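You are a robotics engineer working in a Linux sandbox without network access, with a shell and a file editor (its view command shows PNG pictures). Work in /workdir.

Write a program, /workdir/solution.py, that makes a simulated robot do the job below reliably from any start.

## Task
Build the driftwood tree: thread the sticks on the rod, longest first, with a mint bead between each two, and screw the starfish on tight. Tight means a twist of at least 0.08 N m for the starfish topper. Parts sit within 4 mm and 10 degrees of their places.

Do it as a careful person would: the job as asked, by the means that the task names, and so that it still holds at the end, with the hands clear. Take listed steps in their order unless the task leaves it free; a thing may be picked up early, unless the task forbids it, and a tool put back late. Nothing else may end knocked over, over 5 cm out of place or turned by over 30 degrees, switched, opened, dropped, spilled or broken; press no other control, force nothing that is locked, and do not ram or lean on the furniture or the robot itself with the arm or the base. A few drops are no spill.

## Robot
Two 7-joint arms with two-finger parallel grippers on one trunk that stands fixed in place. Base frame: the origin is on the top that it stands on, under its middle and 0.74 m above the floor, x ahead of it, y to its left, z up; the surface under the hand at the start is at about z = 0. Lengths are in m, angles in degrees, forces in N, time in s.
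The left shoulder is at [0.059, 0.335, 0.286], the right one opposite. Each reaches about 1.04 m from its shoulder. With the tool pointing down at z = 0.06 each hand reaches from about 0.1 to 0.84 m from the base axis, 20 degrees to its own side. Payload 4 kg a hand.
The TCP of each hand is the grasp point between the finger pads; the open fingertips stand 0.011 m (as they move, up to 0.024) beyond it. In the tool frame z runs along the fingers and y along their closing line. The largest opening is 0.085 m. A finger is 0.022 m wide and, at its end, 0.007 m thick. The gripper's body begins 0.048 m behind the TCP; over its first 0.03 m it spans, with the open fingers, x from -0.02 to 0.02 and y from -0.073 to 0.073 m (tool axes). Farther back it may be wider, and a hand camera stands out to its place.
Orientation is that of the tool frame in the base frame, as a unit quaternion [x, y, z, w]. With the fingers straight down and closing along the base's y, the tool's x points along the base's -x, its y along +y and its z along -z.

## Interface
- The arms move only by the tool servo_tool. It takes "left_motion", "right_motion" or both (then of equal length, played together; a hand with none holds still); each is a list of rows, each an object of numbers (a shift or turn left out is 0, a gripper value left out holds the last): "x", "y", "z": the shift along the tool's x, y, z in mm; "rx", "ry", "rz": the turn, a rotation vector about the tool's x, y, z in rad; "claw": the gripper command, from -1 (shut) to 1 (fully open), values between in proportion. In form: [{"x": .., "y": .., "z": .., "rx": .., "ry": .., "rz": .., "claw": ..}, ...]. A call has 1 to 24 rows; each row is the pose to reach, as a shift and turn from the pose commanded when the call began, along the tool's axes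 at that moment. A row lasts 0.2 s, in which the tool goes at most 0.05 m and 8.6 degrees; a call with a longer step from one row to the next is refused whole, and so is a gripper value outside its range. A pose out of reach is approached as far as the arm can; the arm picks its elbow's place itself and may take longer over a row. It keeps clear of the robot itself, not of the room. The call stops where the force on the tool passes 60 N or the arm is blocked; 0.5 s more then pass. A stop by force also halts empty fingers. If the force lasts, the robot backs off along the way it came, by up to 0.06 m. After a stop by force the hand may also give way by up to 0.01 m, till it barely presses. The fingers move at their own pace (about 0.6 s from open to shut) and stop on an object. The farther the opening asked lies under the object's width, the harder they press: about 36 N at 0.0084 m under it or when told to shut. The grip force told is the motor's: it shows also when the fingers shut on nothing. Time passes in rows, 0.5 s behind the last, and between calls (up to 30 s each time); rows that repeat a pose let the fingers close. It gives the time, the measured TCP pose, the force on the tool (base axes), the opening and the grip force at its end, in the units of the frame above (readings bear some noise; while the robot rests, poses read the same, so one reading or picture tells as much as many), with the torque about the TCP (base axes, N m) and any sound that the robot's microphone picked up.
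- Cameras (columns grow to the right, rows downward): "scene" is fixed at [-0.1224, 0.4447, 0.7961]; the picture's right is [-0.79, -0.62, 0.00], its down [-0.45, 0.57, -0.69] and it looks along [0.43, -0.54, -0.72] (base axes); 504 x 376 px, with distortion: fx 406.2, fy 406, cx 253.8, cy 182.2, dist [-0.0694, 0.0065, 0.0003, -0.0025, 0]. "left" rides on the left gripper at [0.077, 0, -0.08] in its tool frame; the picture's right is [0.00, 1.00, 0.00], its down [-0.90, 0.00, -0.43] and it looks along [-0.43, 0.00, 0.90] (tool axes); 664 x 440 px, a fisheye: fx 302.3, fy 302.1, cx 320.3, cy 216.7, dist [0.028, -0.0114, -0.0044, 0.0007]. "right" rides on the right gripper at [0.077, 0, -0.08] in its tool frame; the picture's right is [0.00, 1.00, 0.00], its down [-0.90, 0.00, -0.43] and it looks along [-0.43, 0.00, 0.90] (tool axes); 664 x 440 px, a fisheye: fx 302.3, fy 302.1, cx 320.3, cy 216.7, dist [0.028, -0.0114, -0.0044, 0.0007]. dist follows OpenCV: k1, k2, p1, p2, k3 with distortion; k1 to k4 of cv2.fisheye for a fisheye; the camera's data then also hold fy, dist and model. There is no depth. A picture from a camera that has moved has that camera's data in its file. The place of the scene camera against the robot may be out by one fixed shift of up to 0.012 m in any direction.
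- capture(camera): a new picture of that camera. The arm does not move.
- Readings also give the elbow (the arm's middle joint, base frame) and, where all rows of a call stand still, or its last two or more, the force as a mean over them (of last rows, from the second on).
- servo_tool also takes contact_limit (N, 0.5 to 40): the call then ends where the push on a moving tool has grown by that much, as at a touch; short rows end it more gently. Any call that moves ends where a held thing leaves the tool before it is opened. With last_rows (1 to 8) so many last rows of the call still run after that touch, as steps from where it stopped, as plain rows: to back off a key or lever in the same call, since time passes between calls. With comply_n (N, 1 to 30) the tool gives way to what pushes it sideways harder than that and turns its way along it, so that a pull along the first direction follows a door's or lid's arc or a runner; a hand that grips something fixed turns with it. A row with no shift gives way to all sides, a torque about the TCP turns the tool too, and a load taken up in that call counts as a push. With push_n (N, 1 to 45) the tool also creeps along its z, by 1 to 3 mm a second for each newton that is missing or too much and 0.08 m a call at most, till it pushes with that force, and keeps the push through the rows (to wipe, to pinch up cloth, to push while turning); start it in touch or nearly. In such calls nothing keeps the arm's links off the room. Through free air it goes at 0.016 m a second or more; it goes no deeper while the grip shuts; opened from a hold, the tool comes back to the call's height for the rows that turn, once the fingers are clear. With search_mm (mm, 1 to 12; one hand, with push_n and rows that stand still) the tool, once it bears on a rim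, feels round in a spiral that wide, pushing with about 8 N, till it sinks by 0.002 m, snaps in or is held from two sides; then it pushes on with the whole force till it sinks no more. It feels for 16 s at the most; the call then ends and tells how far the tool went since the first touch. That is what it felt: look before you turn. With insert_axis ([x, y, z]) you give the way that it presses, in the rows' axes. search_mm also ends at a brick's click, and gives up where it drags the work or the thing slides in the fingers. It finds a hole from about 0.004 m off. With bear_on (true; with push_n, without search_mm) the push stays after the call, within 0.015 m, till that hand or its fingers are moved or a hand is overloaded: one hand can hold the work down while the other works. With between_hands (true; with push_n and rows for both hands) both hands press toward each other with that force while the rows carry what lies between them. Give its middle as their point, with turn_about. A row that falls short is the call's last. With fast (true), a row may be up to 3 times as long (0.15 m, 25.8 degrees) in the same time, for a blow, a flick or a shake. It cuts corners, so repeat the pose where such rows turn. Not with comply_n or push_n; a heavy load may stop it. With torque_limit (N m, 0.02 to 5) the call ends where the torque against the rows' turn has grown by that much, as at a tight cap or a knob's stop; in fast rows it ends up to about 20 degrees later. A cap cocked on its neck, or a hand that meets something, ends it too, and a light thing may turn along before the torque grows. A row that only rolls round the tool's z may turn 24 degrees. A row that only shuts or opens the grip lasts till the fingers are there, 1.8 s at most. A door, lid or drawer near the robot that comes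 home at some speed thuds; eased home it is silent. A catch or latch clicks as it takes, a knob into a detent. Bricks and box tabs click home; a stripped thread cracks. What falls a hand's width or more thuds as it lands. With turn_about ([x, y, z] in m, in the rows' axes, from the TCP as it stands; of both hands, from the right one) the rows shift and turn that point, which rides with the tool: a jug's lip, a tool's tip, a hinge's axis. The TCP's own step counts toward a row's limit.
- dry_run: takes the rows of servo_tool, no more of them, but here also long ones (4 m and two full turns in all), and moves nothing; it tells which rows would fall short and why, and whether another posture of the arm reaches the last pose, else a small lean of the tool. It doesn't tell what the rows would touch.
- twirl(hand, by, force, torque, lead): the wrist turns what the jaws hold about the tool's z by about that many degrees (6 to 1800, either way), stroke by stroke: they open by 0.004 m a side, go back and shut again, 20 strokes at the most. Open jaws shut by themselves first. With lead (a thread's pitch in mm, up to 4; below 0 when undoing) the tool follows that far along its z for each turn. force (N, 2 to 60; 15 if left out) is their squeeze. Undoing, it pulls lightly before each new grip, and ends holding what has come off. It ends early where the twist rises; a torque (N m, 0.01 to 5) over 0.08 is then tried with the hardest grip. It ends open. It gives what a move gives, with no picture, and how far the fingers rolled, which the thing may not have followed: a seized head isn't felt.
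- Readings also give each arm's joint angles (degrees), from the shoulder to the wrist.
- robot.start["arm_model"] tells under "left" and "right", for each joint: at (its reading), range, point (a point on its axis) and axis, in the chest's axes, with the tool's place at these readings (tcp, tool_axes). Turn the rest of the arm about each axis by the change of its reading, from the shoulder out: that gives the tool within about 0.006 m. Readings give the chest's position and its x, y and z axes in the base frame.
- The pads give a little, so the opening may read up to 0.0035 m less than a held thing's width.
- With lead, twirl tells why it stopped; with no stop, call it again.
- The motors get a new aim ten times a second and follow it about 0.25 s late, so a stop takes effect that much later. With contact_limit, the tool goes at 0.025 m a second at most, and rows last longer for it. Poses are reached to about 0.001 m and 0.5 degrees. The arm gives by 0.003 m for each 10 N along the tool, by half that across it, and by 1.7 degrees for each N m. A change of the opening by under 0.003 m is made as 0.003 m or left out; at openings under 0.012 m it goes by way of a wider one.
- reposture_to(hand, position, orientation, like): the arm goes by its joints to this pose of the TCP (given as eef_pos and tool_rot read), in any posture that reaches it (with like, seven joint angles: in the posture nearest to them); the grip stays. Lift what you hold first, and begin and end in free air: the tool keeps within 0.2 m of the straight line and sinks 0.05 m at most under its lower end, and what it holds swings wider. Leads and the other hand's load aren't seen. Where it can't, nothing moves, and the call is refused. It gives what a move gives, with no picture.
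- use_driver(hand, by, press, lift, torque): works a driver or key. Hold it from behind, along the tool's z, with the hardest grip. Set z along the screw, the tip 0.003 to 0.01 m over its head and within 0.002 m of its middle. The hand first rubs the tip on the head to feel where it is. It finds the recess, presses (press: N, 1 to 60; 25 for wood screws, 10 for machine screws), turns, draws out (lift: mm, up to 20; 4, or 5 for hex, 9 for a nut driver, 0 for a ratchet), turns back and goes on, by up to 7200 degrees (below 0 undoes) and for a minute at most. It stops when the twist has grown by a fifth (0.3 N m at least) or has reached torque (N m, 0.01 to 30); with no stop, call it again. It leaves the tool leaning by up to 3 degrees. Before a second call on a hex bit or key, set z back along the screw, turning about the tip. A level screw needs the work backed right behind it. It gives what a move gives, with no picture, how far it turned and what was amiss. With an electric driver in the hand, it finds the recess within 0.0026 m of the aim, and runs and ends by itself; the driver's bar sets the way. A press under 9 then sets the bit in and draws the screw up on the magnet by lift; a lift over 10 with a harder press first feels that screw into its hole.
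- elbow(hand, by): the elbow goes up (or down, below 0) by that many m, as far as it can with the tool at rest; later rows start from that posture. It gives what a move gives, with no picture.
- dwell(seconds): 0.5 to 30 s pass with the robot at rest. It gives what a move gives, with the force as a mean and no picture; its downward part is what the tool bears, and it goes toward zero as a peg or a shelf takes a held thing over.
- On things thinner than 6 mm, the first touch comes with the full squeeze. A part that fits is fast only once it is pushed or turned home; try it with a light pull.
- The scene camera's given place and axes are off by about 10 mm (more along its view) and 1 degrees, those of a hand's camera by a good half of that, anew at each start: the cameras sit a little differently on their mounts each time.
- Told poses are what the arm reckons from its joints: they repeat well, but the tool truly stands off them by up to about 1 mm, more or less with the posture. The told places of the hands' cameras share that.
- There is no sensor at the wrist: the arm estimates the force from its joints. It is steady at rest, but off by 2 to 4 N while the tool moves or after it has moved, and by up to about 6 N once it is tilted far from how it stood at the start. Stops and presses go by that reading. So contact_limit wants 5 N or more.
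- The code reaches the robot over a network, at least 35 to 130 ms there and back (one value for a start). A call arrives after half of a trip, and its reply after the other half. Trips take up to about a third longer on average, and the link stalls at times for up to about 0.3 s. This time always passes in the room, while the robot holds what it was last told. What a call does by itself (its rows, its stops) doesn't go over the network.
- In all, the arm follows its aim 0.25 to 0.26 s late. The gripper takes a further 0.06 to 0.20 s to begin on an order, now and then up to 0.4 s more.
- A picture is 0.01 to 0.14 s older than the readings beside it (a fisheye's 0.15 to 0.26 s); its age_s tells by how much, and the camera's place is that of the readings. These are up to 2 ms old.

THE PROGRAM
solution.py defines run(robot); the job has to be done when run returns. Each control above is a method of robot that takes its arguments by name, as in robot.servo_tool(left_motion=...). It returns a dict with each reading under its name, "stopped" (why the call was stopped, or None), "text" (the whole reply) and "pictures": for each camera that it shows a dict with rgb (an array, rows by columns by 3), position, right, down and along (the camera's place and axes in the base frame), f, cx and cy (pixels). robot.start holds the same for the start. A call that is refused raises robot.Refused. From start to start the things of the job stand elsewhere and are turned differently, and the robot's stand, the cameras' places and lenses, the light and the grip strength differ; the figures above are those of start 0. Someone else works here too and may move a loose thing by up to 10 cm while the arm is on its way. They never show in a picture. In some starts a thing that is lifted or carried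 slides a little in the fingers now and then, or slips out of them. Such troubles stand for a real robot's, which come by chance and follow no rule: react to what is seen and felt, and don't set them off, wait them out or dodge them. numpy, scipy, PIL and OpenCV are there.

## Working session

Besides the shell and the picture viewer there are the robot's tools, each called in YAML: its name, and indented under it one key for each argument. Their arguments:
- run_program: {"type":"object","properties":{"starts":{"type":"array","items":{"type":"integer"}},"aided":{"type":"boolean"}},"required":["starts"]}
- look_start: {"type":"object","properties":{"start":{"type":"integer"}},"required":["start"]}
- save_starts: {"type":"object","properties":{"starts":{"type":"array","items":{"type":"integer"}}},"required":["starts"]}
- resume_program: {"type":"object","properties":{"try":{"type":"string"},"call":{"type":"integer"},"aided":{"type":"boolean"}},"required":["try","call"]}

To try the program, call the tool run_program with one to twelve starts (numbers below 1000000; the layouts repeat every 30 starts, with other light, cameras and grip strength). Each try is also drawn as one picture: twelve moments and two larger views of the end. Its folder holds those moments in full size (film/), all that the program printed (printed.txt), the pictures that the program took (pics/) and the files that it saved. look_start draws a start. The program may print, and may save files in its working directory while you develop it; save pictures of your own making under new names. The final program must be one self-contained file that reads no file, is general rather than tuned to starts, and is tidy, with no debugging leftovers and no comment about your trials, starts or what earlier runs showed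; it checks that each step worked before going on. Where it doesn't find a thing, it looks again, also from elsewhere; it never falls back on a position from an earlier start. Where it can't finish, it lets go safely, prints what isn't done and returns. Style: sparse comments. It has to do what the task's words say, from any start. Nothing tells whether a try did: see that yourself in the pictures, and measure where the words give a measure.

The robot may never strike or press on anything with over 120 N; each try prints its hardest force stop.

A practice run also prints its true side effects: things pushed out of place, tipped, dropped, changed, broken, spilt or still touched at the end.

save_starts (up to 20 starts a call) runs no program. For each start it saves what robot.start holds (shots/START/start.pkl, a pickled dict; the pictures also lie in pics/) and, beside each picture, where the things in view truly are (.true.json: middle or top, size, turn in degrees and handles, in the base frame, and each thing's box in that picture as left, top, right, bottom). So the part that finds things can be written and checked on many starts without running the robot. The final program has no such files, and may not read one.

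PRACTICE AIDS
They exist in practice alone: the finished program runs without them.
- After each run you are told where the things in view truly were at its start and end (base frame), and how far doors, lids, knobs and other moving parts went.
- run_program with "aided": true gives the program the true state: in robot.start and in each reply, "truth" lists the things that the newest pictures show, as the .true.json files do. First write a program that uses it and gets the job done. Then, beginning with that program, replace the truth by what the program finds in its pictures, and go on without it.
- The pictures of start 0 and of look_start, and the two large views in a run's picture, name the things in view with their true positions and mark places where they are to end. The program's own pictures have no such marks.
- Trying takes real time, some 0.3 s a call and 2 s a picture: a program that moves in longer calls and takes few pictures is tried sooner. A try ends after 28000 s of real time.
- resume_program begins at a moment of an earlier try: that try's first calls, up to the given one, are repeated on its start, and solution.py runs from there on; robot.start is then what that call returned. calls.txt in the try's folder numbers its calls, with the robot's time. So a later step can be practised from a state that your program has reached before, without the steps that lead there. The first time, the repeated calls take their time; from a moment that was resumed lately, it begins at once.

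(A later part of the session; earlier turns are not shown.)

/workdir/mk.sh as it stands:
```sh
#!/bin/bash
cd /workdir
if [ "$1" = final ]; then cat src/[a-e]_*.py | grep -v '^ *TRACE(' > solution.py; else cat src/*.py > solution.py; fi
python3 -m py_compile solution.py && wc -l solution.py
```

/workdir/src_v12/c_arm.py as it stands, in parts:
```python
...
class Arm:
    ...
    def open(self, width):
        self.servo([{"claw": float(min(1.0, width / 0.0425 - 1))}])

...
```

run_program:
  starts: [324,325,326,327,328,329,330,331,332,333,334,335]

```text
start 324: the program ran to its end; ended at 927 s after 447 calls; force stops 0; side effects: none; picture: runs/058_start324/film.png
truly, at the start (base frame, m): driftwood stick middle [0.293, 0.195, 0.019], turned -88.0 degrees; mint barrel bead middle [0.358, -0.205, 0.02], turned -90.0 degrees; driftwood stick middle [0.237, -0.235, 0.019], turned -92.0 degrees; mint barrel bead middle [0.358, -0.26, 0.02], turned -90.0 degrees; driftwood stick middle [0.409, 0.185, 0.019], turned -93.0 degrees; mint barrel bead middle [0.358, -0.315, 0.02], turned -90.0 degrees; driftwood stick middle [0.233, 0.18, 0.019], turned -87.0 degrees; mint barrel bead middle [0.429, -0.235, 0.02], turned 113.0 degrees; driftwood stick middle [0.298, -0.255, 0.019], turned -86.0 degrees; mint barrel bead middle [0.413, -0.29, 0.02], turned -90.0 degrees; driftwood stick middle [0.351, 0.13, 0.019], turned -93.0 degrees; starfish topper middle [0.413, -0.083, 0.044], turned -142.0 degrees; driftwood tree leaflet middle [0.585, -0.037, 0.133], turned -90.0 degrees; slate tree foot middle [0.318, -0.02, 0.115], turned -90.0 degrees; driftwood project board middle [0.318, -0.02, 0.011], turned -90.0 degrees
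truly, at the end (base frame, m): driftwood stick middle [0.317, -0.02, 0.059], turned -84.0 degrees; mint barrel bead middle [0.317, -0.02, 0.073], turned -90.0 degrees; driftwood stick middle [0.316, -0.02, 0.087], turned -116.0 degrees; driftwood stick middle [0.318, -0.019, 0.116], turned -71.0 degrees; mint barrel bead middle [0.317, -0.021, 0.189], turned -99.0 degrees; driftwood stick middle [0.318, -0.021, 0.145], turned -101.0 degrees; mint barrel bead middle [0.318, -0.021, 0.131], turned 114.0 degrees; driftwood stick middle [0.317, -0.021, 0.174], turned -65.0 degrees; driftwood stick middle [0.317, -0.02, 0.203], turned -98.0 degrees; starfish topper middle [0.318, -0.02, 0.242], turned -89.0 degrees
Starting this step again, because the bead is not between the fingers.
The tree is built and the starfish is tight.

start 325: the program ran to its end; ended at 1082 s after 534 calls; force stops 0; side effects: none; picture: runs/058_start325/film.png
truly, at the start (base frame, m): driftwood stick middle [0.243, 0.245, 0.019], turned -88.0 degrees; mint barrel bead middle [0.308, -0.155, 0.02], turned -90.0 degrees; driftwood stick middle [0.187, -0.185, 0.019], turned -92.0 degrees; mint barrel bead middle [0.308, -0.21, 0.02], turned -90.0 degrees; driftwood stick middle [0.373, 0.215, 0.019], turned -72.0 degrees; mint barrel bead middle [0.308, -0.265, 0.02], turned -90.0 degrees; driftwood stick middle [0.164, 0.237, 0.019], turned -121.0 degrees; mint barrel bead middle [0.363, -0.18, 0.02], turned -90.0 degrees; driftwood stick middle [0.248, -0.205, 0.019], turned -86.0 degrees; mint barrel bead middle [0.363, -0.24, 0.02], turned -90.0 degrees; driftwood stick middle [0.301, 0.18, 0.019], turned -93.0 degrees; starfish topper middle [0.369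, -0.044, 0.044], turned 89.0 degrees; driftwood tree leaflet middle [0.529, 0.002, 0.133], turned -90.0 degrees; slate tree foot middle [0.268, 0.03, 0.115], turned -90.0 degrees; driftwood project board middle [0.268, 0.03, 0.011], turned -90.0 degrees
truly, at the end (base frame, m): driftwood stick middle [0.268, 0.03, 0.059], turned -84.0 degrees; mint barrel bead middle [0.268, 0.031, 0.073], turned -95.0 degrees; driftwood stick middle [0.267, 0.031, 0.087], turned -116.0 degrees; driftwood stick middle [0.27, 0.031, 0.116], turned -71.0 degrees; driftwood stick middle [0.268, 0.031, 0.145], turned 79.0 degrees; mint barrel bead middle [0.268, 0.031, 0.102], turned -97.0 degrees; driftwood stick middle [0.267, 0.031, 0.174], turned -65.0 degrees; driftwood stick middle [0.268, 0.03, 0.203], turned -99.0 degrees; starfish topper middle [0.268, 0.03, 0.242], turned -90.0 degrees
Starting this step again, because the fingers met something beside the stick.
The tree is built and the starfish is tight.

start 326: the program ran to its end; ended at 844 s after 424 calls; force stops 0; side effects: none; picture: runs/058_start326/film.png
truly, at the start (base frame, m): driftwood stick middle [0.293, 0.245, 0.019], turned -88.0 degrees; mint barrel bead middle [0.358, -0.155, 0.02], turned -90.0 degrees; driftwood stick middle [0.237, -0.185, 0.019], turned -92.0 degrees; mint barrel bead middle [0.358, -0.21, 0.02], turned -90.0 degrees; driftwood stick middle [0.422, 0.212, 0.019], turned 91.0 degrees; mint barrel bead middle [0.358, -0.265, 0.02], turned -90.0 degrees; driftwood stick middle [0.233, 0.23, 0.019], turned -87.0 degrees; mint barrel bead middle [0.413, -0.18, 0.02], turned -90.0 degrees; driftwood stick middle [0.298, -0.205, 0.019], turned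 -86.0 degrees; mint barrel bead middle [0.412, -0.226, 0.02], turned -97.0 degrees; driftwood stick middle [0.351, 0.18, 0.019], turned -93.0 degrees; starfish topper middle [0.424, -0.011, 0.044], turned 29.0 degrees; driftwood tree leaflet middle [0.581, 0.088, 0.133], turned -89.0 degrees; slate tree foot middle [0.318, 0.03, 0.115], turned -90.0 degrees; driftwood project board middle [0.318, 0.03, 0.011], turned -90.0 degrees
truly, at the end (base frame, m): driftwood stick middle [0.317, 0.029, 0.059], turned -83.0 degrees; driftwood stick middle [0.316, 0.031, 0.087], turned -115.0 degrees; mint barrel bead middle [0.318, 0.029, 0.131], turned -91.0 degrees; driftwood stick middle [0.317, 0.029, 0.116], turned 110.0 degrees; driftwood stick middle [0.317, 0.03, 0.145], turned -101.0 degrees; driftwood stick middle [0.318, 0.03, 0.174], turned -65.0 degrees; mint barrel bead middle [0.318, 0.03, 0.189], turned -92.0 degrees; driftwood stick middle [0.318, 0.03, 0.203], turned -97.0 degrees; starfish topper middle [0.318, 0.03, 0.242], turned 93.0 degrees
The tree is built and the starfish is tight.

start 327: the program ran to its end; ended at 1093 s after 551 calls; force stops 0; side effects: none; picture: runs/058_start327/film.png
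truly, at the start (base frame, m): driftwood stick middle [0.343, 0.345, 0.019], turned -88.0 degrees; mint barrel bead middle [0.399, -0.053, 0.02], turned -69.0 degrees; driftwood stick middle [0.287, -0.085, 0.019], turned -92.0 degrees; mint barrel bead middle [0.408, -0.11, 0.02], turned -90.0 degrees; driftwood stick middle [0.459, 0.335, 0.019], turned -93.0 degrees; mint barrel bead middle [0.408, -0.165, 0.02], turned -90.0 degrees; driftwood stick middle [0.283, 0.33, 0.019], turned -87.0 degrees; mint barrel bead middle [0.463, -0.08, 0.02], turned -90.0 degrees; driftwood stick middle [0.348, -0.105, 0.019], turned -86.0 degrees; mint barrel bead middle [0.463, -0.14, 0.02], turned -90.0 degrees; driftwood stick middle [0.401, 0.28, 0.019], turned -93.0 degrees; starfish topper middle [0.377, 0.013, 0.044], turned 79.0 degrees; slate tree foot middle [0.368, 0.13, 0.115], turned -90.0 degrees; driftwood project board middle [0.368, 0.13, 0.011], turned -90.0 degrees; driftwood tree leaflet middle [0.625, 0.15, 0.133], turned -88.0 degrees
truly, at the end (base frame, m): driftwood stick middle [0.368, 0.13, 0.059], turned -83.0 degrees; driftwood stick middle [0.367, 0.13, 0.087], turned -115.0 degrees; driftwood stick middle [0.369, 0.13, 0.116], turned -71.0 degrees; mint barrel bead middle [0.368, 0.129, 0.189], turned -92.0 degrees; driftwood stick middle [0.368, 0.129, 0.145], turned -100.0 degrees; driftwood stick middle [0.368, 0.13, 0.174], turned -64.0 degrees; mint barrel bead middle [0.368, 0.129, 0.16], turned -90.0 degrees; driftwood stick middle [0.368, 0.13, 0.203], turned -97.0 degrees; starfish topper middle [0.368, 0.13, 0.242], turned 90.0 degrees
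Starting this step again, because the stick is not between the fingers.
The tree is built and the starfish is tight.

start 328: the program ran to its end; ended at 923 s after 474 calls; force stops 0; side effects: none; picture: runs/058_start328/film.png
truly, at the start (base frame, m): driftwood stick middle [0.243, 0.245, 0.019], turned -88.0 degrees; mint barrel bead middle [0.326, -0.137, 0.02], turned 75.0 degrees; driftwood stick middle [0.187, -0.185, 0.019], turned -92.0 degrees; mint barrel bead middle [0.308, -0.21, 0.02], turned -90.0 degrees; driftwood stick middle [0.359, 0.235, 0.019], turned -93.0 degrees; mint barrel bead middle [0.308, -0.265, 0.02], turned -90.0 degrees; driftwood stick middle [0.183, 0.23, 0.019], turned -87.0 degrees; mint barrel bead middle [0.363, -0.18, 0.02], turned -90.0 degrees; driftwood stick middle [0.248, -0.205, 0.019], turned -86.0 degrees; mint barrel bead middle [0.363, -0.24, 0.02], turned -90.0 degrees; driftwood stick middle [0.301, 0.18, 0.019], turned -93.0 degrees; starfish topper middle [0.283, -0.08, 0.044], turned 176.0 degrees; driftwood tree leaflet middle [0.518, 0.003, 0.133], turned -88.0 degrees; slate tree foot middle [0.268, 0.03, 0.115], turned -90.0 degrees; driftwood project board middle [0.268, 0.03, 0.011], turned -90.0 degrees
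truly, at the end (base frame, m): driftwood stick middle [0.268, 0.03, 0.059], turned -84.0 degrees; driftwood stick middle [0.268, 0.031, 0.087], turned -116.0 degrees; mint barrel bead middle [0.268, 0.03, 0.131], turned -93.0 degrees; driftwood stick middle [0.268, 0.029, 0.116], turned 109.0 degrees; mint barrel bead middle [0.268, 0.03, 0.189], turned -93.0 degrees; driftwood stick middle [0.269, 0.03, 0.145], turned -102.0 degrees; mint barrel bead middle [0.268, 0.03, 0.102], turned -90.0 degrees; driftwood stick middle [0.269, 0.03, 0.174], turned -64.0 degrees; mint barrel bead middle [0.268, 0.03, 0.16], turned -90.0 degrees; driftwood stick middle [0.269, 0.03, 0.203], turned -98.0 degrees; starfish topper middle [0.268, 0.03, 0.242], turned -90.0 degrees
The tree is built and the starfish is tight.

start 329: the program ran to its end; ended at 1007 s after 494 calls; force stops 0; side effects: none; picture: runs/058_start329/film.png
truly, at the start (base frame, m): driftwood stick middle [0.243, 0.295, 0.019], turned -88.0 degrees; mint barrel bead middle [0.291, -0.092, 0.02], turned 167.0 degrees; driftwood stick middle [0.187, -0.135, 0.019], turned -92.0 degrees; mint barrel bead middle [0.308, -0.16, 0.02], turned -90.0 degrees; driftwood stick middle [0.359, 0.285, 0.019], turned -93.0 degrees; mint barrel bead middle [0.308, -0.215, 0.02], turned -90.0 degrees; driftwood stick middle [0.183, 0.28, 0.019], turned -87.0 degrees; mint barrel bead middle [0.363, -0.13, 0.02], turned -90.0 degrees; driftwood stick middle [0.248, -0.155, 0.019], turned -86.0 degrees; mint barrel bead middle [0.363, -0.19, 0.02], turned -90.0 degrees; driftwood stick middle [0.301, 0.23, 0.019], turned -93.0 degrees; starfish topper middle [0.392, -0.049, 0.044],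 turned -104.0 degrees; driftwood tree leaflet middle [0.528, 0.08, 0.133], turned -90.0 degrees; slate tree foot middle [0.268, 0.08, 0.115], turned -90.0 degrees; driftwood project board middle [0.268, 0.08, 0.011], turned -90.0 degrees
truly, at the end (base frame, m): driftwood stick middle [0.269, 0.08, 0.059], turned -82.0 degrees; mint barrel bead middle [0.268, 0.08, 0.16], turned -162.0 degrees; driftwood stick middle [0.268, 0.081, 0.087], turned -114.0 degrees; mint barrel bead middle [0.268, 0.08, 0.073], turned -93.0 degrees; driftwood stick middle [0.267, 0.079, 0.116], turned 109.0 degrees; mint barrel bead middle [0.268, 0.08, 0.131], turned -95.0 degrees; driftwood stick middle [0.269, 0.079, 0.145], turned -100.0 degrees; mint barrel bead middle [0.268, 0.079, 0.189], turned -103.0 degrees; driftwood stick middle [0.269, 0.079, 0.174], turned -64.0 degrees; mint barrel bead middle [0.268, 0.08, 0.102], turned -95.0 degrees; driftwood stick middle [0.269, 0.079, 0.203], turned -98.0 degrees; starfish topper middle [0.268, 0.08, 0.242], turned 91.0 degrees
Starting this step again, because the bead is not between the fingers.
The tree is built and the starfish is tight.

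start 330: the program ran to its end; ended at 1498 s after 837 calls; force stops 0; side effects: none; picture: runs/058_start330/film.png
truly, at the start (base frame, m): driftwood stick middle [0.243, 0.195, 0.019], turned -88.0 degrees; mint barrel bead middle [0.308, -0.205, 0.02], turned -90.0 degrees; driftwood stick middle [0.187, -0.235, 0.019], turned -92.0 degrees; mint barrel bead middle [0.291, -0.244, 0.02], turned 6.0 degrees; driftwood stick middle [0.359, 0.185, 0.019], turned -93.0 degrees; mint barrel bead middle [0.308, -0.315, 0.02], turned -90.0 degrees; driftwood stick middle [0.183, 0.18, 0.019], turned -87.0 degrees; mint barrel bead middle [0.363, -0.23, 0.02], turned -90.0 degrees; driftwood stick middle [0.248, -0.255, 0.019], turned -86.0 degrees; mint barrel bead middle [0.36, -0.273, 0.02], turned 84.0 degrees; driftwood stick middle [0.301, 0.13, 0.019], turned -93.0 degrees; starfish topper middle [0.297, -0.158, 0.044], turned -36.0 degrees; driftwood tree leaflet middle [0.514, -0.07, 0.133], turned -91.0 degrees; slate tree foot middle [0.268, -0.02, 0.115], turned -90.0 degrees; driftwood project board middle [0.268, -0.02, 0.011], turned -90.0 degrees
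truly, at the end (base frame, m): driftwood stick middle [0.268, -0.02, 0.059], turned -85.0 degrees; mint barrel bead middle [0.268, -0.02, 0.188], turned -93.0 degrees; driftwood stick middle [0.266, -0.019, 0.087], turned -115.0 degrees; mint barrel bead middle [0.267, -0.02, 0.159], turned -35.0 degrees; driftwood stick middle [0.267, -0.02, 0.116], turned 107.0 degrees; mint barrel bead middle [0.268, -0.019, 0.073], turned -93.0 degrees; driftwood stick middle [0.268, -0.019, 0.145], turned -102.0 degrees; driftwood stick middle [0.267, -0.02, 0.174], turned 119.0 degrees; driftwood stick middle [0.268, -0.02, 0.203], turned -119.0 degrees; starfish topper middle [0.104, -0.287, 0.008], turned -59.0 degrees
Starting this step again, because the stick is not between the fingers.
Starting this step again, because the starfish did not go onto the rod.
Starting this step again, because the starfish did not go onto the rod.
Starting this step again, because the starfish did not stay on the rod.
Starting this step again, because the starfish can't be made out.
Starting this step again, because the starfish can't be made out.
Starting this step again, because the starfish is no longer where it was.
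Starting this step again, because no hand can bring the starfish to the rod.
Not done: 0 of 11 sticks and beads, and the starfish, because the starfish can't be made out.

start 331: the program ran to its end; ended at 795 s after 388 calls; force stops 0; side effects: none; picture: runs/058_start331/film.png
truly, at the start (base frame, m): driftwood stick middle [0.243, 0.245, 0.019], turned -88.0 degrees; mint barrel bead middle [0.308, -0.155, 0.02], turned -90.0 degrees; driftwood stick middle [0.187, -0.185, 0.019], turned -92.0 degrees; mint barrel bead middle [0.308, -0.21, 0.02], turned -90.0 degrees; driftwood stick middle [0.359, 0.235, 0.019], turned -93.0 degrees; mint barrel bead middle [0.308, -0.265, 0.02], turned -90.0 degrees; driftwood stick middle [0.183, 0.23, 0.019], turned -87.0 degrees; mint barrel bead middle [0.376, -0.167, 0.02], turned -179.0 degrees; driftwood stick middle [0.248, -0.205, 0.019], turned -86.0 degrees; mint barrel bead middle [0.363, -0.24, 0.02], turned -90.0 degrees; driftwood stick middle [0.301, 0.18, 0.019], turned -93.0 degrees; starfish topper middle [0.382, 0.032, 0.044], turned -72.0 degrees; driftwood tree leaflet middle [0.536, 0.041, 0.133], turned -90.0 degrees; slate tree foot middle [0.268, 0.03, 0.115], turned -90.0 degrees; driftwood project board middle [0.268, 0.03, 0.011], turned -90.0 degrees
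truly, at the end (base frame, m): driftwood stick middle [0.266, 0.031, 0.059], turned -84.0 degrees; mint barrel bead middle [0.268, 0.03, 0.073], turned -92.0 degrees; driftwood stick middle [0.266, 0.03, 0.087], turned -115.0 degrees; mint barrel bead middle [0.267, 0.03, 0.131], turned -92.0 degrees; driftwood stick middle [0.266, 0.03, 0.116], turned 109.0 degrees; driftwood stick middle [0.268, 0.031, 0.145], turned -101.0 degrees; mint barrel bead middle [0.267, 0.03, 0.102], turned 179.0 degrees; driftwood stick middle [0.268, 0.031, 0.174], turned -64.0 degrees; driftwood stick middle [0.268, 0.031, 0.203], turned -97.0 degrees; starfish topper middle [0.267, 0.03, 0.242], turned 90.0 degrees
The tree is built and the starfish is tight.

start 332: the program ran to its end; ended at 1089 s after 552 calls; force stops 0; side effects: none; picture: runs/058_start332/film.png
truly, at the start (base frame, m): driftwood stick middle [0.243, 0.295, 0.019], turned -88.0 degrees; mint barrel bead middle [0.308, -0.105, 0.02], turned -90.0 degrees; driftwood stick middle [0.187, -0.135, 0.019], turned -92.0 degrees; mint barrel bead middle [0.3, -0.172, 0.02], turned -142.0 degrees; driftwood stick middle [0.368, 0.261, 0.019], turned 72.0 degrees; mint barrel bead middle [0.308, -0.215, 0.02], turned -90.0 degrees; driftwood stick middle [0.183, 0.28, 0.019], turned -87.0 degrees; mint barrel bead middle [0.353, -0.123, 0.02], turned 102.0 degrees; driftwood stick middle [0.249, -0.164, 0.019], turned -86.0 degrees; mint barrel bead middle [0.369, -0.204, 0.02], turned 31.0 degrees; driftwood stick middle [0.301, 0.23, 0.019], turned -93.0 degrees; starfish topper middle [0.408, 0.054, 0.032], turned 87.0 degrees; driftwood tree leaflet middle [0.528, 0.08, 0.133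], turned -90.0 degrees; slate tree foot middle [0.268, 0.08, 0.115], turned -90.0 degrees; driftwood project board middle [0.268, 0.08, 0.011], turned -90.0 degrees
truly, at the end (base frame, m): driftwood stick middle [0.267, 0.08, 0.059], turned -84.0 degrees; mint barrel bead middle [0.269, 0.079, 0.073], turned -90.0 degrees; driftwood stick middle [0.267, 0.081, 0.087], turned -115.0 degrees; driftwood stick middle [0.268, 0.08, 0.116], turned -71.0 degrees; mint barrel bead middle [0.268, 0.079, 0.16], turned -91.0 degrees; driftwood stick middle [0.268, 0.08, 0.145], turned -101.0 degrees; mint barrel bead middle [0.268, 0.079, 0.102], turned 105.0 degrees; driftwood stick middle [0.268, 0.08, 0.174], turned -64.0 degrees; mint barrel bead middle [0.268, 0.079, 0.131], turned 32.0 degrees; driftwood stick middle [0.268, 0.079, 0.203], turned -97.0 degrees; starfish topper middle [0.268, 0.079, 0.242], turned -89.0 degrees
Starting this step again, because the bead is not between the fingers.
The tree is built and the starfish is tight.

start 333: the program ran to its end; ended at 838 s after 402 calls; force stops 0; side effects: none; picture: runs/058_start333/film.png
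truly, at the start (base frame, m): driftwood stick middle [0.293, 0.195, 0.019], turned -88.0 degrees; mint barrel bead middle [0.358, -0.205, 0.02], turned -90.0 degrees; driftwood stick middle [0.237, -0.235, 0.019], turned -92.0 degrees; mint barrel bead middle [0.358, -0.26, 0.02], turned -90.0 degrees; driftwood stick middle [0.409, 0.185, 0.019], turned -93.0 degrees; mint barrel bead middle [0.371, -0.332, 0.02], turned 2.0 degrees; driftwood stick middle [0.233, 0.18, 0.019], turned -87.0 degrees; mint barrel bead middle [0.413, -0.23, 0.02], turned -90.0 degrees; driftwood stick middle [0.298, -0.255, 0.019], turned -86.0 degrees; mint barrel bead middle [0.401, -0.289, 0.02], turned -169.0 degrees; driftwood stick middle [0.351, 0.13, 0.019], turned -93.0 degrees; starfish topper middle [0.43, -0.117, 0.044], turned 176.0 degrees; driftwood tree leaflet middle [0.574, -0.038, 0.133], turned -90.0 degrees; slate tree foot middle [0.318, -0.02, 0.115], turned -90.0 degrees; driftwood project board middle [0.318, -0.02, 0.011], turned -90.0 degrees
truly, at the end (base frame, m): driftwood stick middle [0.317, -0.019, 0.059], turned -84.0 degrees; driftwood stick middle [0.317, -0.02, 0.087], turned -115.0 degrees; mint barrel bead middle [0.318, -0.02, 0.131], turned -97.0 degrees; driftwood stick middle [0.319, -0.021, 0.116], turned -70.0 degrees; mint barrel bead middle [0.318, -0.02, 0.189], turned 0.0 degrees; driftwood stick middle [0.318, -0.021, 0.145], turned -101.0 degrees; mint barrel bead middle [0.317, -0.02, 0.073], turned -94.0 degrees; driftwood stick middle [0.318, -0.02, 0.174], turned -65.0 degrees; driftwood stick middle [0.317, -0.02, 0.203], turned -98.0 degrees; starfish topper middle [0.318, -0.02, 0.242], turned -88.0 degrees
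The tree is built and the starfish is tight.

start 334: the program ran to its end; ended at 910 s after 447 calls; force stops 0; side effects: none; picture: runs/058_start334/film.png
truly, at the start (base frame, m): driftwood stick middle [0.243, 0.245, 0.019], turned -88.0 degrees; mint barrel bead middle [0.308, -0.155, 0.02], turned -90.0 degrees; driftwood stick middle [0.187, -0.185, 0.019], turned -92.0 degrees; mint barrel bead middle [0.312, -0.22, 0.02], turned -146.0 degrees; driftwood stick middle [0.359, 0.235, 0.019], turned -93.0 degrees; mint barrel bead middle [0.308, -0.265, 0.02], turned -90.0 degrees; driftwood stick middle [0.183, 0.23, 0.019], turned -87.0 degrees; mint barrel bead middle [0.379, -0.186, 0.02], turned -177.0 degrees; driftwood stick middle [0.248, -0.205, 0.019], turned -86.0 degrees; mint barrel bead middle [0.363, -0.24, 0.02], turned -90.0 degrees; driftwood stick middle [0.301, 0.18, 0.019], turned -93.0 degrees; starfish topper middle [0.381, -0.11, 0.044], turned 15.0 degrees; driftwood tree leaflet middle [0.532, 0.046, 0.133], turned -90.0 degrees; slate tree foot middle [0.268, 0.03, 0.115], turned -90.0 degrees; driftwood project board middle [0.268, 0.03, 0.011], turned -90.0 degrees
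truly, at the end (base frame, m): driftwood stick middle [0.268, 0.029, 0.059], turned -83.0 degrees; driftwood stick middle [0.266, 0.029, 0.087], turned -114.0 degrees; driftwood stick middle [0.267, 0.029, 0.116], turned 109.0 degrees; driftwood stick middle [0.268, 0.03, 0.145], turned -100.0 degrees; driftwood stick middle [0.268, 0.03, 0.174], turned -64.0 degrees; driftwood stick middle [0.268, 0.03, 0.203], turned -97.0 degrees; starfish topper middle [0.268, 0.029, 0.242], turned 91.0 degrees
Starting this step again, because the stick slipped out of the fingers.
The tree is built and the starfish is tight.

start 335: the program ran to its end; ended at 890 s after 449 calls; force stops 0; side effects: none; picture: runs/058_start335/film.png
truly, at the start (base frame, m): driftwood stick middle [0.243, 0.245, 0.019], turned -88.0 degrees; mint barrel bead middle [0.308, -0.155, 0.02], turned -90.0 degrees; driftwood stick middle [0.187, -0.185, 0.019], turned -92.0 degrees; mint barrel bead middle [0.308, -0.21, 0.02], turned -90.0 degrees; driftwood stick middle [0.359, 0.235, 0.019], turned -93.0 degrees; mint barrel bead middle [0.308, -0.265, 0.02], turned -90.0 degrees; driftwood stick middle [0.183, 0.23, 0.019], turned -87.0 degrees; mint barrel bead middle [0.363, -0.18, 0.02], turned -90.0 degrees; driftwood stick middle [0.248, -0.205, 0.019], turned -86.0 degrees; mint barrel bead middle [0.363, -0.24, 0.02], turned -90.0 degrees; driftwood stick middle [0.301, 0.18, 0.019], turned -93.0 degrees; starfish topper middle [0.319, -0.062, 0.044], turned 4.0 degrees; driftwood tree leaflet middle [0.522, 0.022, 0.133], turned -88.0 degrees; slate tree foot middle [0.268, 0.03, 0.115], turned -90.0 degrees; driftwood project board middle [0.268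, 0.03, 0.011], turned -90.0 degrees
truly, at the end (base frame, m): driftwood stick middle [0.267, 0.029, 0.059], turned -84.0 degrees; driftwood stick middle [0.267, 0.03, 0.087], turned -115.0 degrees; driftwood stick middle [0.266, 0.029, 0.116], turned 109.0 degrees; mint barrel bead middle [0.268, 0.029, 0.189], turned -91.0 degrees; driftwood stick middle [0.267, 0.029, 0.145], turned -100.0 degrees; driftwood stick middle [0.268, 0.029, 0.174], turned -65.0 degrees; driftwood stick middle [0.268, 0.03, 0.203], turned -97.0 degrees; starfish topper middle [0.268, 0.03, 0.242], turned 92.0 degrees
The tree is built and the starfish is tight.
```

```bash
cd /workdir && ls runs/058_start330/pics | grep png | sed 's/.png//' | tr '\n' ' '; ./mk.sh
```

```text
000_left 000_right 000_scene 006_left 010_right 015_right 019_right 023_right 028_right 046_left 051_left 054_left 058_left 065_left 070_left 095_right 100_right 120_right 125_right 145_right 149_right 176_left 181_left 204_right 208_right 226_right 230_right 246_right 250_right 273_left 277_left 284_left 288_left 292_left 296_right 299_right 303_right 309_right 313_right 340_left 344_left 366_right 370_right 383_right 386_right 391_right 394_right 398_right 410_right 414_right 418_right 452_left 456_left 462_left 467_right 471_right 475_right 482_right 485_right 492_right 495_right 499_right 510_right 524_left 528_left 558_left 562_left 571_left 576_right 580_right 584_right 592_right 595_right 602_right 605_right 609_right 620_right 640_left 644_left 654_left 658_left 661_left 666_left 671_left 676_left 702_left 705_left 714_left 721_right 724_right 727_right 731_right 736_left 739_left 742_left 746_right 749_right 753_right 767_right 784_left 787_left 790_left 794_right 797_right 800_right 807_right 816_left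 822_left 827_left 833_right 839_right 844_right 855_right 866_right 874_left 877_left 880_left 884_right 887_right 891_right 896_right 1817 solution.py
```

run_program:
  starts: [330]
  aided: true

```text
start 330: the program ran to its end; ended at 829 s after 403 calls; force stops 0; side effects: none; picture: runs/059_start330/film.png
truly, at the start (base frame, m): driftwood stick middle [0.243, 0.195, 0.019], turned -88.0 degrees; mint barrel bead middle [0.308, -0.205, 0.02], turned -90.0 degrees; driftwood stick middle [0.187, -0.235, 0.019], turned -92.0 degrees; mint barrel bead middle [0.291, -0.244, 0.02], turned 6.0 degrees; driftwood stick middle [0.359, 0.185, 0.019], turned -93.0 degrees; mint barrel bead middle [0.308, -0.315, 0.02], turned -90.0 degrees; driftwood stick middle [0.183, 0.18, 0.019], turned -87.0 degrees; mint barrel bead middle [0.363, -0.23, 0.02], turned -90.0 degrees; driftwood stick middle [0.248, -0.255, 0.019], turned -86.0 degrees; mint barrel bead middle [0.36, -0.273, 0.02], turned 84.0 degrees; driftwood stick middle [0.301, 0.13, 0.019], turned -93.0 degrees; starfish topper middle [0.297, -0.158, 0.044], turned -36.0 degrees; driftwood tree leaflet middle [0.514, -0.07, 0.133], turned -91.0 degrees; slate tree foot middle [0.268, -0.02, 0.115], turned -90.0 degrees; driftwood project board middle [0.268, -0.02, 0.011], turned -90.0 degrees
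truly, at the end (base frame, m): driftwood stick middle [0.268, -0.021, 0.059], turned -82.0 degrees; mint barrel bead middle [0.269, -0.02, 0.189], turned -91.0 degrees; driftwood stick middle [0.267, -0.02, 0.087], turned -114.0 degrees; driftwood stick middle [0.267, -0.021, 0.116], turned 110.0 degrees; driftwood stick middle [0.269, -0.02, 0.145], turned -101.0 degrees; driftwood stick middle [0.269, -0.02, 0.174], turned -64.0 degrees; mint barrel bead middle [0.269, -0.021, 0.131], turned 83.0 degrees; driftwood stick middle [0.269, -0.021, 0.203], turned -98.0 degrees; starfish topper middle [0.268, -0.02, 0.242], turned 89.0 degrees
  #395 stroke last 7.404331726129385 None 0.51 [(0.242, 89.0)]
The tree is built and the starfish is tight.
```

```bash
cd /workdir && sed -n '/PLAN 10/,$p' runs/059_start330/out.txt | cut -c1-170 | head -90; grep "found\|held" runs/059_start330/out.txt | head -30
```

```text
  #275 PLAN 10 stick right [-94.  12. -96.] 535.5
  #281 found: true-est [ 0.8 -0.3  0.5] yaw 0 tilt 0
  #286 shut 0.0239 [0.2 0.1 0.3]
  #287 held: true-est [ 1.3 -0.2 -0.3] yaw 0 tilt 0
  #288 held: true-est [0.5 0.5 0. ] yaw 0 tilt 0
  #290 lowered tip -10.5 seat 10.5 [ 0.8 -0.8  2.5]
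   #291 the right tool went since the first touch: [0.0003, 0.0003, -0.0108]
   #291 stopped in row 3 (right hand): it sank and bears again, or is held from two sides; the commanded pose is now the measured one
  #291 search [ -0.4   0.7 -21.4] [-0.5 -0.5  1.2]
  #292 lowered tip -21.4 seat -0.4 [-0.3 -0.9  1.6]
  #292 held: true-est [ 0.5  0.3 -0.1] yaw 0 tilt 0
  #326 fan [0, -2, 2, 0, -4, 0] true [0, 0, 0, 0, -1, 0]
  #326 PLAN 11 starfish right [145.  -0. 163.] 611.9
  #330 misfit 0.04 [-0.7  0.1  0. ]
  #330 found: true-est [-1.3  0.2  0. ] yaw 0 tilt 0
  #335 shut 0.016 [-0.1  0.2 -0.3]
  #336 held: true-est [-1.4 -0.3  0.2] yaw 0 tilt 0
  #338 held: true-est [-1.1  0.8 -0.1] yaw 1 tilt 0
  #345 rim 0.2 sunk 3.1 
  #345 held: true-est [-1.3  0.5 -0.1] yaw 1 tilt 0
  #346 stroke 28 0 [267.7 -19.8 248.6 135.2   0.3  -0. ] [-3.9  1.7  2.3] 0.14 -101.8 [(0.247, -44.0)]
  #350 stroke 208 0 [267.  -19.5 248.1 135.   -0.    0.1] [-2.   0.6  1.1] 0.05 -102.9 [(0.247, 136.0)]
  #354 stroke 388 0 [269.  -21.2 248.  134.8   0.    0.3] [0.3 0.1 0. ] 0.02 -102.6 [(0.246, -44.0)]
  #358 stroke 568 0 [268.4 -20.9 246.8 135.    0.1   0. ] [ 2.8 -0.9  1. ] 0.25 -102.1 [(0.246, 136.0)]
  #362 stroke 748 0 [268.6 -20.8 246.2 134.4  -0.1  -0. ] [1.2 0.  1. ] 0.04 -103.1 [(0.245, -44.0)]
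  #366 stroke 927 0 [268.6 -21.3 245.8 135.1   0.1  -0.1] [-1.4 -2.   0. ] 0.1 -101.8 [(0.245, 137.0)]
  #370 stroke 1107 0 [268.8 -21.  246.5 135.1  -0.1   0.1] [-0.5 -3.3  2.8] 0.11 -102.2 [(0.244, -43.0)]
  #374 stroke 1287 0 [268.3 -20.8 244.9 135.   -0.   -0.3] [ 1.1 -4.1  1.9] 0.2 -102.1 [(0.244, 137.0)]
  #378 stroke 1467 0 [268.6 -21.  244.4 134.8   0.   -0.1] [-0.7 -1.7  0.4] 0.01 -102.1 [(0.243, -43.0)]
  #382 stroke 1647 0 [267.9 -20.4 244.5 134.8  -0.    0. ] [-0.2 -1.9  2.4] 0.12 -102.4 [(0.243, 137.0)]
  #386 stroke 1828 0 [268.3 -20.9 243.9 135.1   0.1  -0.1] [-0.8 -2.4  0.6] 0.13 -101.6 [(0.242, -43.0)]
  #390 stroke 2008 0 [268.5 -21.1 242.8 135.1   0.   -0.1] [1.8 1.2 0. ] 0.13 -102.0 [(0.242, 137.0)]
  #394 stroke 2064 1 [ 268.4  -20.6  243.  -100.9    0.3    0. ] [-1.5 -2.5  1.5] -0.13 16.2 [(0.242, 95.0)]
  #395 stroke last 7.404331726129385 None 0.51 [(0.242, 89.0)]
The tree is built and the starfish is tight.
  #52 found: true-est [0.3 0.1 0.5] yaw -2 tilt 0
  #58 held: true-est [0.8 0.  0.6] yaw -2 tilt 1
  #61 held: true-est [ 0.8  0.3 -0.3] yaw -2 tilt 0
  #65 held: true-est [-0.5 -0.  -0.1] yaw 0 tilt 0
  #76 found: true-est [-1.4 -0.4  0. ] yaw - tilt 0
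  #82 held: true-est [-1.  -0.6  0.4] yaw - tilt 2
  #84 held: true-est [-1.  -0.3  0.9] yaw - tilt 2
  #89 held: true-est [-1.1  0.4  0.6] yaw - tilt 1
  #97 found: true-est [ 0.3 -1.5  0.5] yaw -1 tilt 0
  #103 held: true-est [ 0.4 -0.9  0. ] yaw 0 tilt 1
  #105 held: true-est [ 0.6 -0.9 -0.3] yaw -1 tilt 1
  #109 held: true-est [ 0.7 -1.   0.6] yaw 0 tilt 0
  #117 found: true-est [-1.3 -0.6 -0. ] yaw - tilt 0
  #123 held: true-est [-1.  -0.7  0.3] yaw - tilt 1
  #125 held: true-est [-1.8  0.2  0.4] yaw - tilt 0
  #131 held: true-est [-2.  -0.3  0.3] yaw - tilt 1
  #145 found: true-est [ 0.4 -0.1  0.5] yaw -1 tilt 0
  #151 held: true-est [ 0.7  0.6 -0.6] yaw 0 tilt 0
  #156 held: true-est [-0.2  0.4 -0.5] yaw 0 tilt 0
  #160 held: true-est [ 0.6  0.7 -0.7] yaw 0 tilt 0
  #171 found: true-est [-1.4 -0.7  0. ] yaw - tilt 0
  #177 held: true-est [-1.4  0.1 -0. ] yaw - tilt 1
  #179 held: true-est [-1.5 -0.7  0.6] yaw - tilt 1
  #184 held: true-est [-1.3 -0.5  0.3] yaw - tilt 1
  #192 found: true-est [ 0.5 -0.7  0.5] yaw 0 tilt 0
  #198 held: true-est [-0.4  0.6  0.7] yaw 1 tilt 1
  #199 held: true-est [-0.5  0.2  0.7] yaw 0 tilt 0
  #203 held: true-est [0.  0.7 0.4] yaw 0 tilt 0
  #210 found: true-est [0.5 0.1 0. ] yaw - tilt 0
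  #216 held: true-est [-0.1  0.4  0.6] yaw - tilt 1
```

```bash
cd /workdir && python3 - <<'EOF'
import cv2,numpy as np
d='runs/058_start330/pics/'
ims=[]
for n in ('414_right','418_right','524_left','528_left','640_left','644_left'):
    im=cv2.imread(d+n+'.png')[100:400,140:500]; cv2.putText(im,n,(5,20),0,.6,(0,0,255),2); ims.append(im)
cv2.imwrite('view/g.png',np.vstack([np.hstack(ims[0::2]),np.hstack(ims[1::2])]))
EOF
sed -n '418,447p;528,552p;671,692p' runs/058_start330/calls.txt | awk '{printf "%s:%s%s ", $1,$2,($4=="servo_tool"?"":"("$4")")}'
```

```text
418:783.3(capture) 419:784.1 420:785.3 421:786.1 422:786.7(capture) 423:788.5(reposture_to) 424:790.0 425:790.8 426:791.4(capture) 427:800.9(reposture_to) 428:801.7 429:802.9 430:805.7(reposture_to) 431:807.3 432:808.0 433:808.6(capture) 434:810.0 435:810.8 436:811.3(capture) 437:812.8 438:814.3 439:815.8(reposture_to) 440:817.6 441:818.4 442:818.9(capture) 443:821.3 444:822.1 445:822.6(capture) 446:824.5 447:826.4 528:982.5(reposture_to) 529:984.2 530:985.0 531:985.5(capture) 532:994.3 533:995.4 534:997.1(reposture_to) 535:998.5 536:1000.3(reposture_to) 537:1002.1 538:1002.9 539:1003.4(capture) 540:1004.9 541:1005.6 542:1006.2(capture) 543:1007.6 544:1009.2 545:1010.8(reposture_to) 546:1012.5 547:1013.3 548:1013.9(capture) 549:1016.3 550:1017.0 551:1017.6(capture) 552:1019.4 671:1236.7(reposture_to) 672:1239.1 673:1239.9 674:1240.4(capture) 675:1242.6 676:1244.4 677:1245.1 678:1245.7(capture) 679:1247.3 680:1248.1 681:1248.7(capture) 682:1250.4 683:1251.1 684:1251.7(capture) 685:1254.1 686:1256.3 687:1257.0 688:1257.6(capture) 689:1259.2 690:1260.0 691:1260.6(capture) 692:1261.8 
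```

View /workdir/view/g.png

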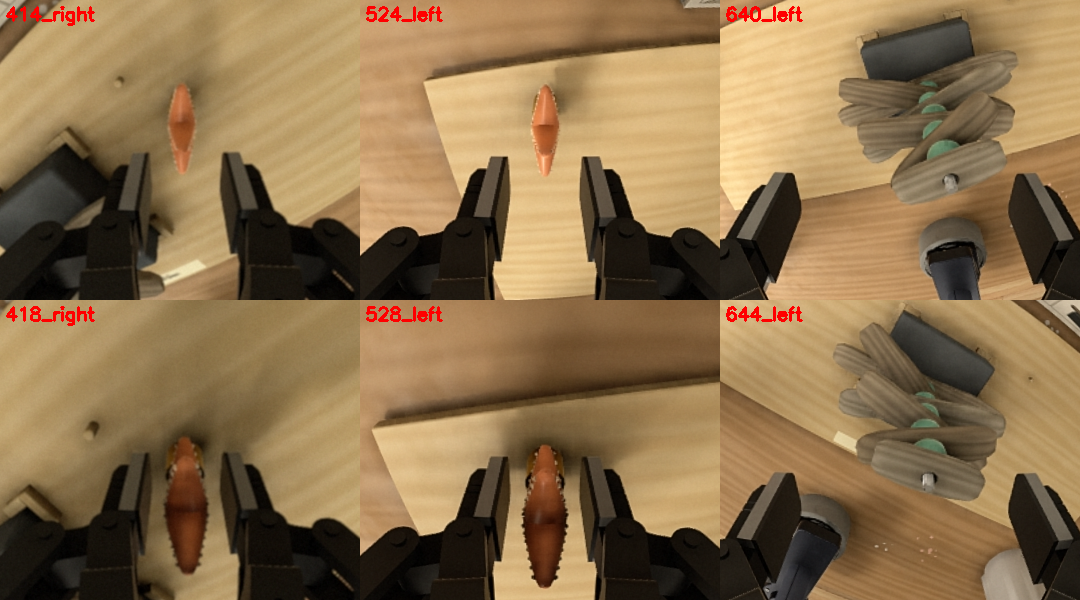

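```bash
cd /workdir && python3 - <<'EOF'
import glob,os
P=[os.path.basename(f)[:5] for f in sorted(glob.glob('runs/058_start330/pics/*.png'))][3:]
L=[l.split() for l in open('runs/058_start330/calls.txt')]
k=0; out=[]; last=0
for l in L:
    t=float(l[1]); s='%s(%.1f)'%(l[0],t-last); last=t
    if l[3]=='capture': s='\n'+l[0]+'='+P[k]; k+=1
    elif l[3]!='servo_tool': s+='R'
    n=int(l[0])
    if 382<n<424 or 484<n<520 or 622<n<655: out.append(s)
print(' '.join(out))
EOF
cat > solution.py <<'EOF'
import numpy as np
from scipy.spatial.transform import Rotation
def run(robot):
    s = robot.dwell(seconds=0.5)
    for h in ("left", "right"):
        print(h, s[h + "_eef_pos"], np.round(Rotation.from_quat(s[h + "_tool_rot"]).as_euler("ZYX", degrees=True), 1), s[h + "_width"], s[h + "_wrist_force"])
    T = {}
    for c in ("left", "right", "scene"):
        for t in robot.capture(camera=c).get("truth", []):
            if "star" in t["name"] or "foot" in t["name"]: T[t["name"]] = (t["centre"], t["yaw"], t["tilt"])
    print(T)
EOF
```

```text
383(17.2) 384(1.4) 385(17.2) 386(1.8) 387(1.3) 388(1.0) 389(2.9) 390(2.2) 391(2.9) 392(1.9) 393(1.0) 394(1.6) 395(1.5) 396(1.3) 397(1.7)R 398(1.4) 399(1.3) 400(1.6) 401(1.9)R 402(2.5) 403(1.2) 
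404=452_l 405(1.9)R 406(1.7) 407(0.8) 
408=456_l 409(1.2) 410(1.6)R 411(1.3) 412(0.8) 
413=462_l 414(1.4)R 415(2.4) 416(2.4) 417(1.3) 
418=467_r 419(0.8) 420(1.2) 421(0.8) 
422=471_r 423(1.8)R 485(2.3) 486(0.7) 487(1.0) 488(3.4) 489(2.4) 490(17.1) 491(1.8) 492(17.0) 493(1.8) 494(1.2) 495(1.0) 496(2.2)R 497(2.1) 498(2.4) 499(3.0) 500(3.7) 501(1.0) 502(1.6) 503(1.9) 504(1.6) 505(1.1) 
506=558_l 507(1.2) 508(1.3) 509(0.7) 
510=562_l 511(1.6)R 512(1.2) 513(1.5)R 514(1.2) 515(2.1)R 516(1.6) 517(0.8) 
518=571_l 519(2.3)R 623(2.2) 624(2.2) 625(0.8) 626(1.6) 627(3.1) 628(2.5) 629(0.7) 630(1.1) 631(3.3) 632(2.0) 633(17.0) 634(1.5) 635(13.8) 636(2.3) 637(4.2) 638(1.8) 639(5.3) 640(1.6) 641(1.4) 642(1.1) 643(1.6) 644(1.0) 
645=702_l 646(1.6) 647(0.7) 
648=705_l 649(1.6) 650(1.9)R 651(1.4) 652(1.6)R 653(1.2) 654(1.6)R
```

```bash
cd /workdir && sed -n '364,387p' runs/058_start330/calls.txt | awk '{printf "%s:%s%s ", $1,$2,($4=="servo_tool"?"":"("$4")")}'
```

```text
364:669.4(capture) 365:673.6 366:674.8 367:676.4 368:676.9(capture) 369:679.5 370:680.9 371:682.3 372:682.9(capture) 373:684.2 374:685.8 375:687.3 376:689.3 377:690.1 378:691.5 379:693.7 380:694.5 381:695.8 382:697.4 383:714.6 384:716.0 385:733.2 386:735.0 387:736.3 
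```

resume_program:
  try: "058_start330"
  call: 382
  aided: true

```text
start 330: the program ran to its end; ended at 699 s after 4 calls; force stops 0; side effects: dt star is still touched; picture: runs/060_start330/film.png
truly, at the start (base frame, m): driftwood stick middle [0.243, 0.195, 0.019], turned -88.0 degrees; mint barrel bead middle [0.308, -0.205, 0.02], turned -90.0 degrees; driftwood stick middle [0.187, -0.235, 0.019], turned -92.0 degrees; mint barrel bead middle [0.291, -0.244, 0.02], turned 6.0 degrees; driftwood stick middle [0.359, 0.185, 0.019], turned -93.0 degrees; mint barrel bead middle [0.308, -0.315, 0.02], turned -90.0 degrees; driftwood stick middle [0.183, 0.18, 0.019], turned -87.0 degrees; mint barrel bead middle [0.363, -0.23, 0.02], turned -90.0 degrees; driftwood stick middle [0.248, -0.255, 0.019], turned -86.0 degrees; mint barrel bead middle [0.36, -0.273, 0.02], turned 84.0 degrees; driftwood stick middle [0.301, 0.13, 0.019], turned -93.0 degrees; starfish topper middle [0.297, -0.158, 0.044], turned -36.0 degrees; driftwood tree leaflet middle [0.514, -0.07, 0.133], turned -91.0 degrees; slate tree foot middle [0.268, -0.02, 0.115], turned -90.0 degrees; driftwood project board middle [0.268, -0.02, 0.011], turned -90.0 degrees
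truly, at the end (base frame, m): driftwood stick middle [0.269, -0.02, 0.059], turned -84.0 degrees; mint barrel bead middle [0.269, -0.021, 0.188], turned -82.0 degrees; driftwood stick middle [0.267, -0.02, 0.087], turned -115.0 degrees; mint barrel bead middle [0.269, -0.021, 0.159], turned -37.0 degrees; driftwood stick middle [0.267, -0.021, 0.116], turned 109.0 degrees; driftwood stick middle [0.268, -0.021, 0.145], turned -100.0 degrees; driftwood stick middle [0.268, -0.02, 0.174], turned 117.0 degrees; mint barrel bead middle [0.268, -0.02, 0.131], turned 83.0 degrees; driftwood stick middle [0.268, -0.021, 0.203], turned -96.0 degrees; starfish topper middle [0.268, -0.021, 0.247], turned -14.0 degrees; slate tree foot middle [0.268, -0.02, 0.115], turned -90.0 degrees; driftwood project board middle [0.268, -0.02, 0.011], turned -90.0 degrees; driftwood tree leaflet middle [0.514, -0.07, 0.133], turned -91.0 degrees
left [0.3795, 0.4304, 0.2601] [-8.980e+01 -1.000e-01  1.799e+02] 0.0361 [-1.0, -0.9, -0.6]
right [0.2669, -0.0208, 0.2654] [-1.690e+01 -1.000e-01 -1.798e+02] 0.0148 [-1.6, 1.8, 0.7]
{'starfish topper': ([0.268, -0.021, 0.247], -14.0, 0), 'slate tree foot': ([0.268, -0.02, 0.115], -90.0, 0)}
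```

```bash
cd /workdir && cp solution.py dev/probe.py && sed -n '478,484p;616,623p' runs/058_start330/calls.txt | awk '{printf "%s:%s%s ", $1,$2,($4=="servo_tool"?"":"("$4")")}'
```

```text
478:870.2 479:871.9 480:874.0 481:876.4 482:877.2 483:878.7 484:882.1 616:1115.6(capture) 617:1118.2 618:1119.5 619:1120.7 620:1121.3(capture) 621:1122.5 622:1124.0 623:1126.2 
```

resume_program:
  try: "058_start330"
  call: 489
  aided: true

```text
start 330: the program ran to its end; ended at 895 s after 4 calls; force stops 0; side effects: dt star is still touched; picture: runs/061_start330/film.png
truly, at the start (base frame, m): driftwood stick middle [0.243, 0.195, 0.019], turned -88.0 degrees; mint barrel bead middle [0.308, -0.205, 0.02], turned -90.0 degrees; driftwood stick middle [0.187, -0.235, 0.019], turned -92.0 degrees; mint barrel bead middle [0.291, -0.244, 0.02], turned 6.0 degrees; driftwood stick middle [0.359, 0.185, 0.019], turned -93.0 degrees; mint barrel bead middle [0.308, -0.315, 0.02], turned -90.0 degrees; driftwood stick middle [0.183, 0.18, 0.019], turned -87.0 degrees; mint barrel bead middle [0.363, -0.23, 0.02], turned -90.0 degrees; driftwood stick middle [0.248, -0.255, 0.019], turned -86.0 degrees; mint barrel bead middle [0.36, -0.273, 0.02], turned 84.0 degrees; driftwood stick middle [0.301, 0.13, 0.019], turned -93.0 degrees; starfish topper middle [0.297, -0.158, 0.044], turned -36.0 degrees; driftwood tree leaflet middle [0.514, -0.07, 0.133], turned -91.0 degrees; slate tree foot middle [0.268, -0.02, 0.115], turned -90.0 degrees; driftwood project board middle [0.268, -0.02, 0.011], turned -90.0 degrees
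truly, at the end (base frame, m): driftwood stick middle [0.267, -0.019, 0.062], turned -84.0 degrees; mint barrel bead middle [0.257, -0.019, 0.192], turned -75.0 degrees; driftwood stick middle [0.263, -0.019, 0.091], turned -115.0 degrees; mint barrel bead middle [0.26, -0.019, 0.163], turned -35.0 degrees; driftwood stick middle [0.261, -0.02, 0.12], turned 109.0 degrees; mint barrel bead middle [0.266, -0.019, 0.077], turned -93.0 degrees; driftwood stick middle [0.26, -0.02, 0.149], turned -100.0 degrees; mint barrel bead middle [0.263, -0.019, 0.106], turned -60.0 degrees; driftwood stick middle [0.259, -0.02, 0.177], turned 119.0 degrees; mint barrel bead middle [0.261, -0.019, 0.134], turned 83.0 degrees; driftwood stick middle [0.256, -0.02, 0.207], turned -78.0 degrees; starfish topper middle [0.269, -0.02, 0.245], turned -13.0 degrees; slate tree foot middle [0.263, -0.02, 0.119], turned -90.0 degrees; driftwood project board middle [0.268, -0.02, 0.011], turned -90.0 degrees; driftwood tree leaflet middle [0.514, -0.07, 0.133], turned -91.0 degrees
left [0.2691, -0.0201, 0.2468] [-17.1  -0.3 179.8] 0.016 [-1.0, -1.3, 1.5]
right [0.3801, -0.4699, 0.2596] [ 9.010e+01 -1.000e-01  1.799e+02] 0.0851 [-0.3, -0.9, 2.8]
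{'starfish topper': ([0.269, -0.02, 0.245], -13.0, 0), 'slate tree foot': ([0.263, -0.02, 0.119], -90.0, 4)}
```

resume_program:
  try: "058_start330"
  call: 632
  aided: true

```text
start 330: the program ran to its end; ended at 1144 s after 4 calls; force stops 0; side effects: dt star is still touched; picture: runs/062_start330/film.png
truly, at the start (base frame, m): driftwood stick middle [0.243, 0.195, 0.019], turned -88.0 degrees; mint barrel bead middle [0.308, -0.205, 0.02], turned -90.0 degrees; driftwood stick middle [0.187, -0.235, 0.019], turned -92.0 degrees; mint barrel bead middle [0.291, -0.244, 0.02], turned 6.0 degrees; driftwood stick middle [0.359, 0.185, 0.019], turned -93.0 degrees; mint barrel bead middle [0.308, -0.315, 0.02], turned -90.0 degrees; driftwood stick middle [0.183, 0.18, 0.019], turned -87.0 degrees; mint barrel bead middle [0.363, -0.23, 0.02], turned -90.0 degrees; driftwood stick middle [0.248, -0.255, 0.019], turned -86.0 degrees; mint barrel bead middle [0.36, -0.273, 0.02], turned 84.0 degrees; driftwood stick middle [0.301, 0.13, 0.019], turned -93.0 degrees; starfish topper middle [0.297, -0.158, 0.044], turned -36.0 degrees; driftwood tree leaflet middle [0.514, -0.07, 0.133], turned -91.0 degrees; slate tree foot middle [0.268, -0.02, 0.115], turned -90.0 degrees; driftwood project board middle [0.268, -0.02, 0.011], turned -90.0 degrees
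truly, at the end (base frame, m): driftwood stick middle [0.268, -0.02, 0.059], turned -84.0 degrees; mint barrel bead middle [0.268, -0.021, 0.188], turned -82.0 degrees; driftwood stick middle [0.266, -0.019, 0.087], turned -115.0 degrees; mint barrel bead middle [0.267, -0.02, 0.159], turned -37.0 degrees; driftwood stick middle [0.266, -0.02, 0.116], turned 109.0 degrees; driftwood stick middle [0.268, -0.02, 0.145], turned -101.0 degrees; driftwood stick middle [0.267, -0.02, 0.174], turned 117.0 degrees; mint barrel bead middle [0.268, -0.02, 0.131], turned 83.0 degrees; driftwood stick middle [0.268, -0.021, 0.203], turned -92.0 degrees; starfish topper middle [0.27, -0.02, 0.25], turned -2.0 degrees; slate tree foot middle [0.268, -0.02, 0.115], turned -90.0 degrees; driftwood project board middle [0.268, -0.02, 0.011], turned -90.0 degrees; driftwood tree leaflet middle [0.514, -0.07, 0.133], turned -91.0 degrees
left [0.2701, -0.0198, 0.2527] [-1.660e+01  1.000e-01  1.799e+02] 0.016 [-0.6, -0.1, 0.3]
right [0.3802, -0.4697, 0.2596] [  89.8    0.  -179.8] 0.0851 [-1.1, -2.5, 0.1]
{'starfish topper': ([0.27, -0.02, 0.25], -2.0, 0), 'slate tree foot': ([0.268, -0.02, 0.115], -90.0, 0)}
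```

```bash
cd /workdir && cp final_v5.py solution.py
```

```text
(no output)
```

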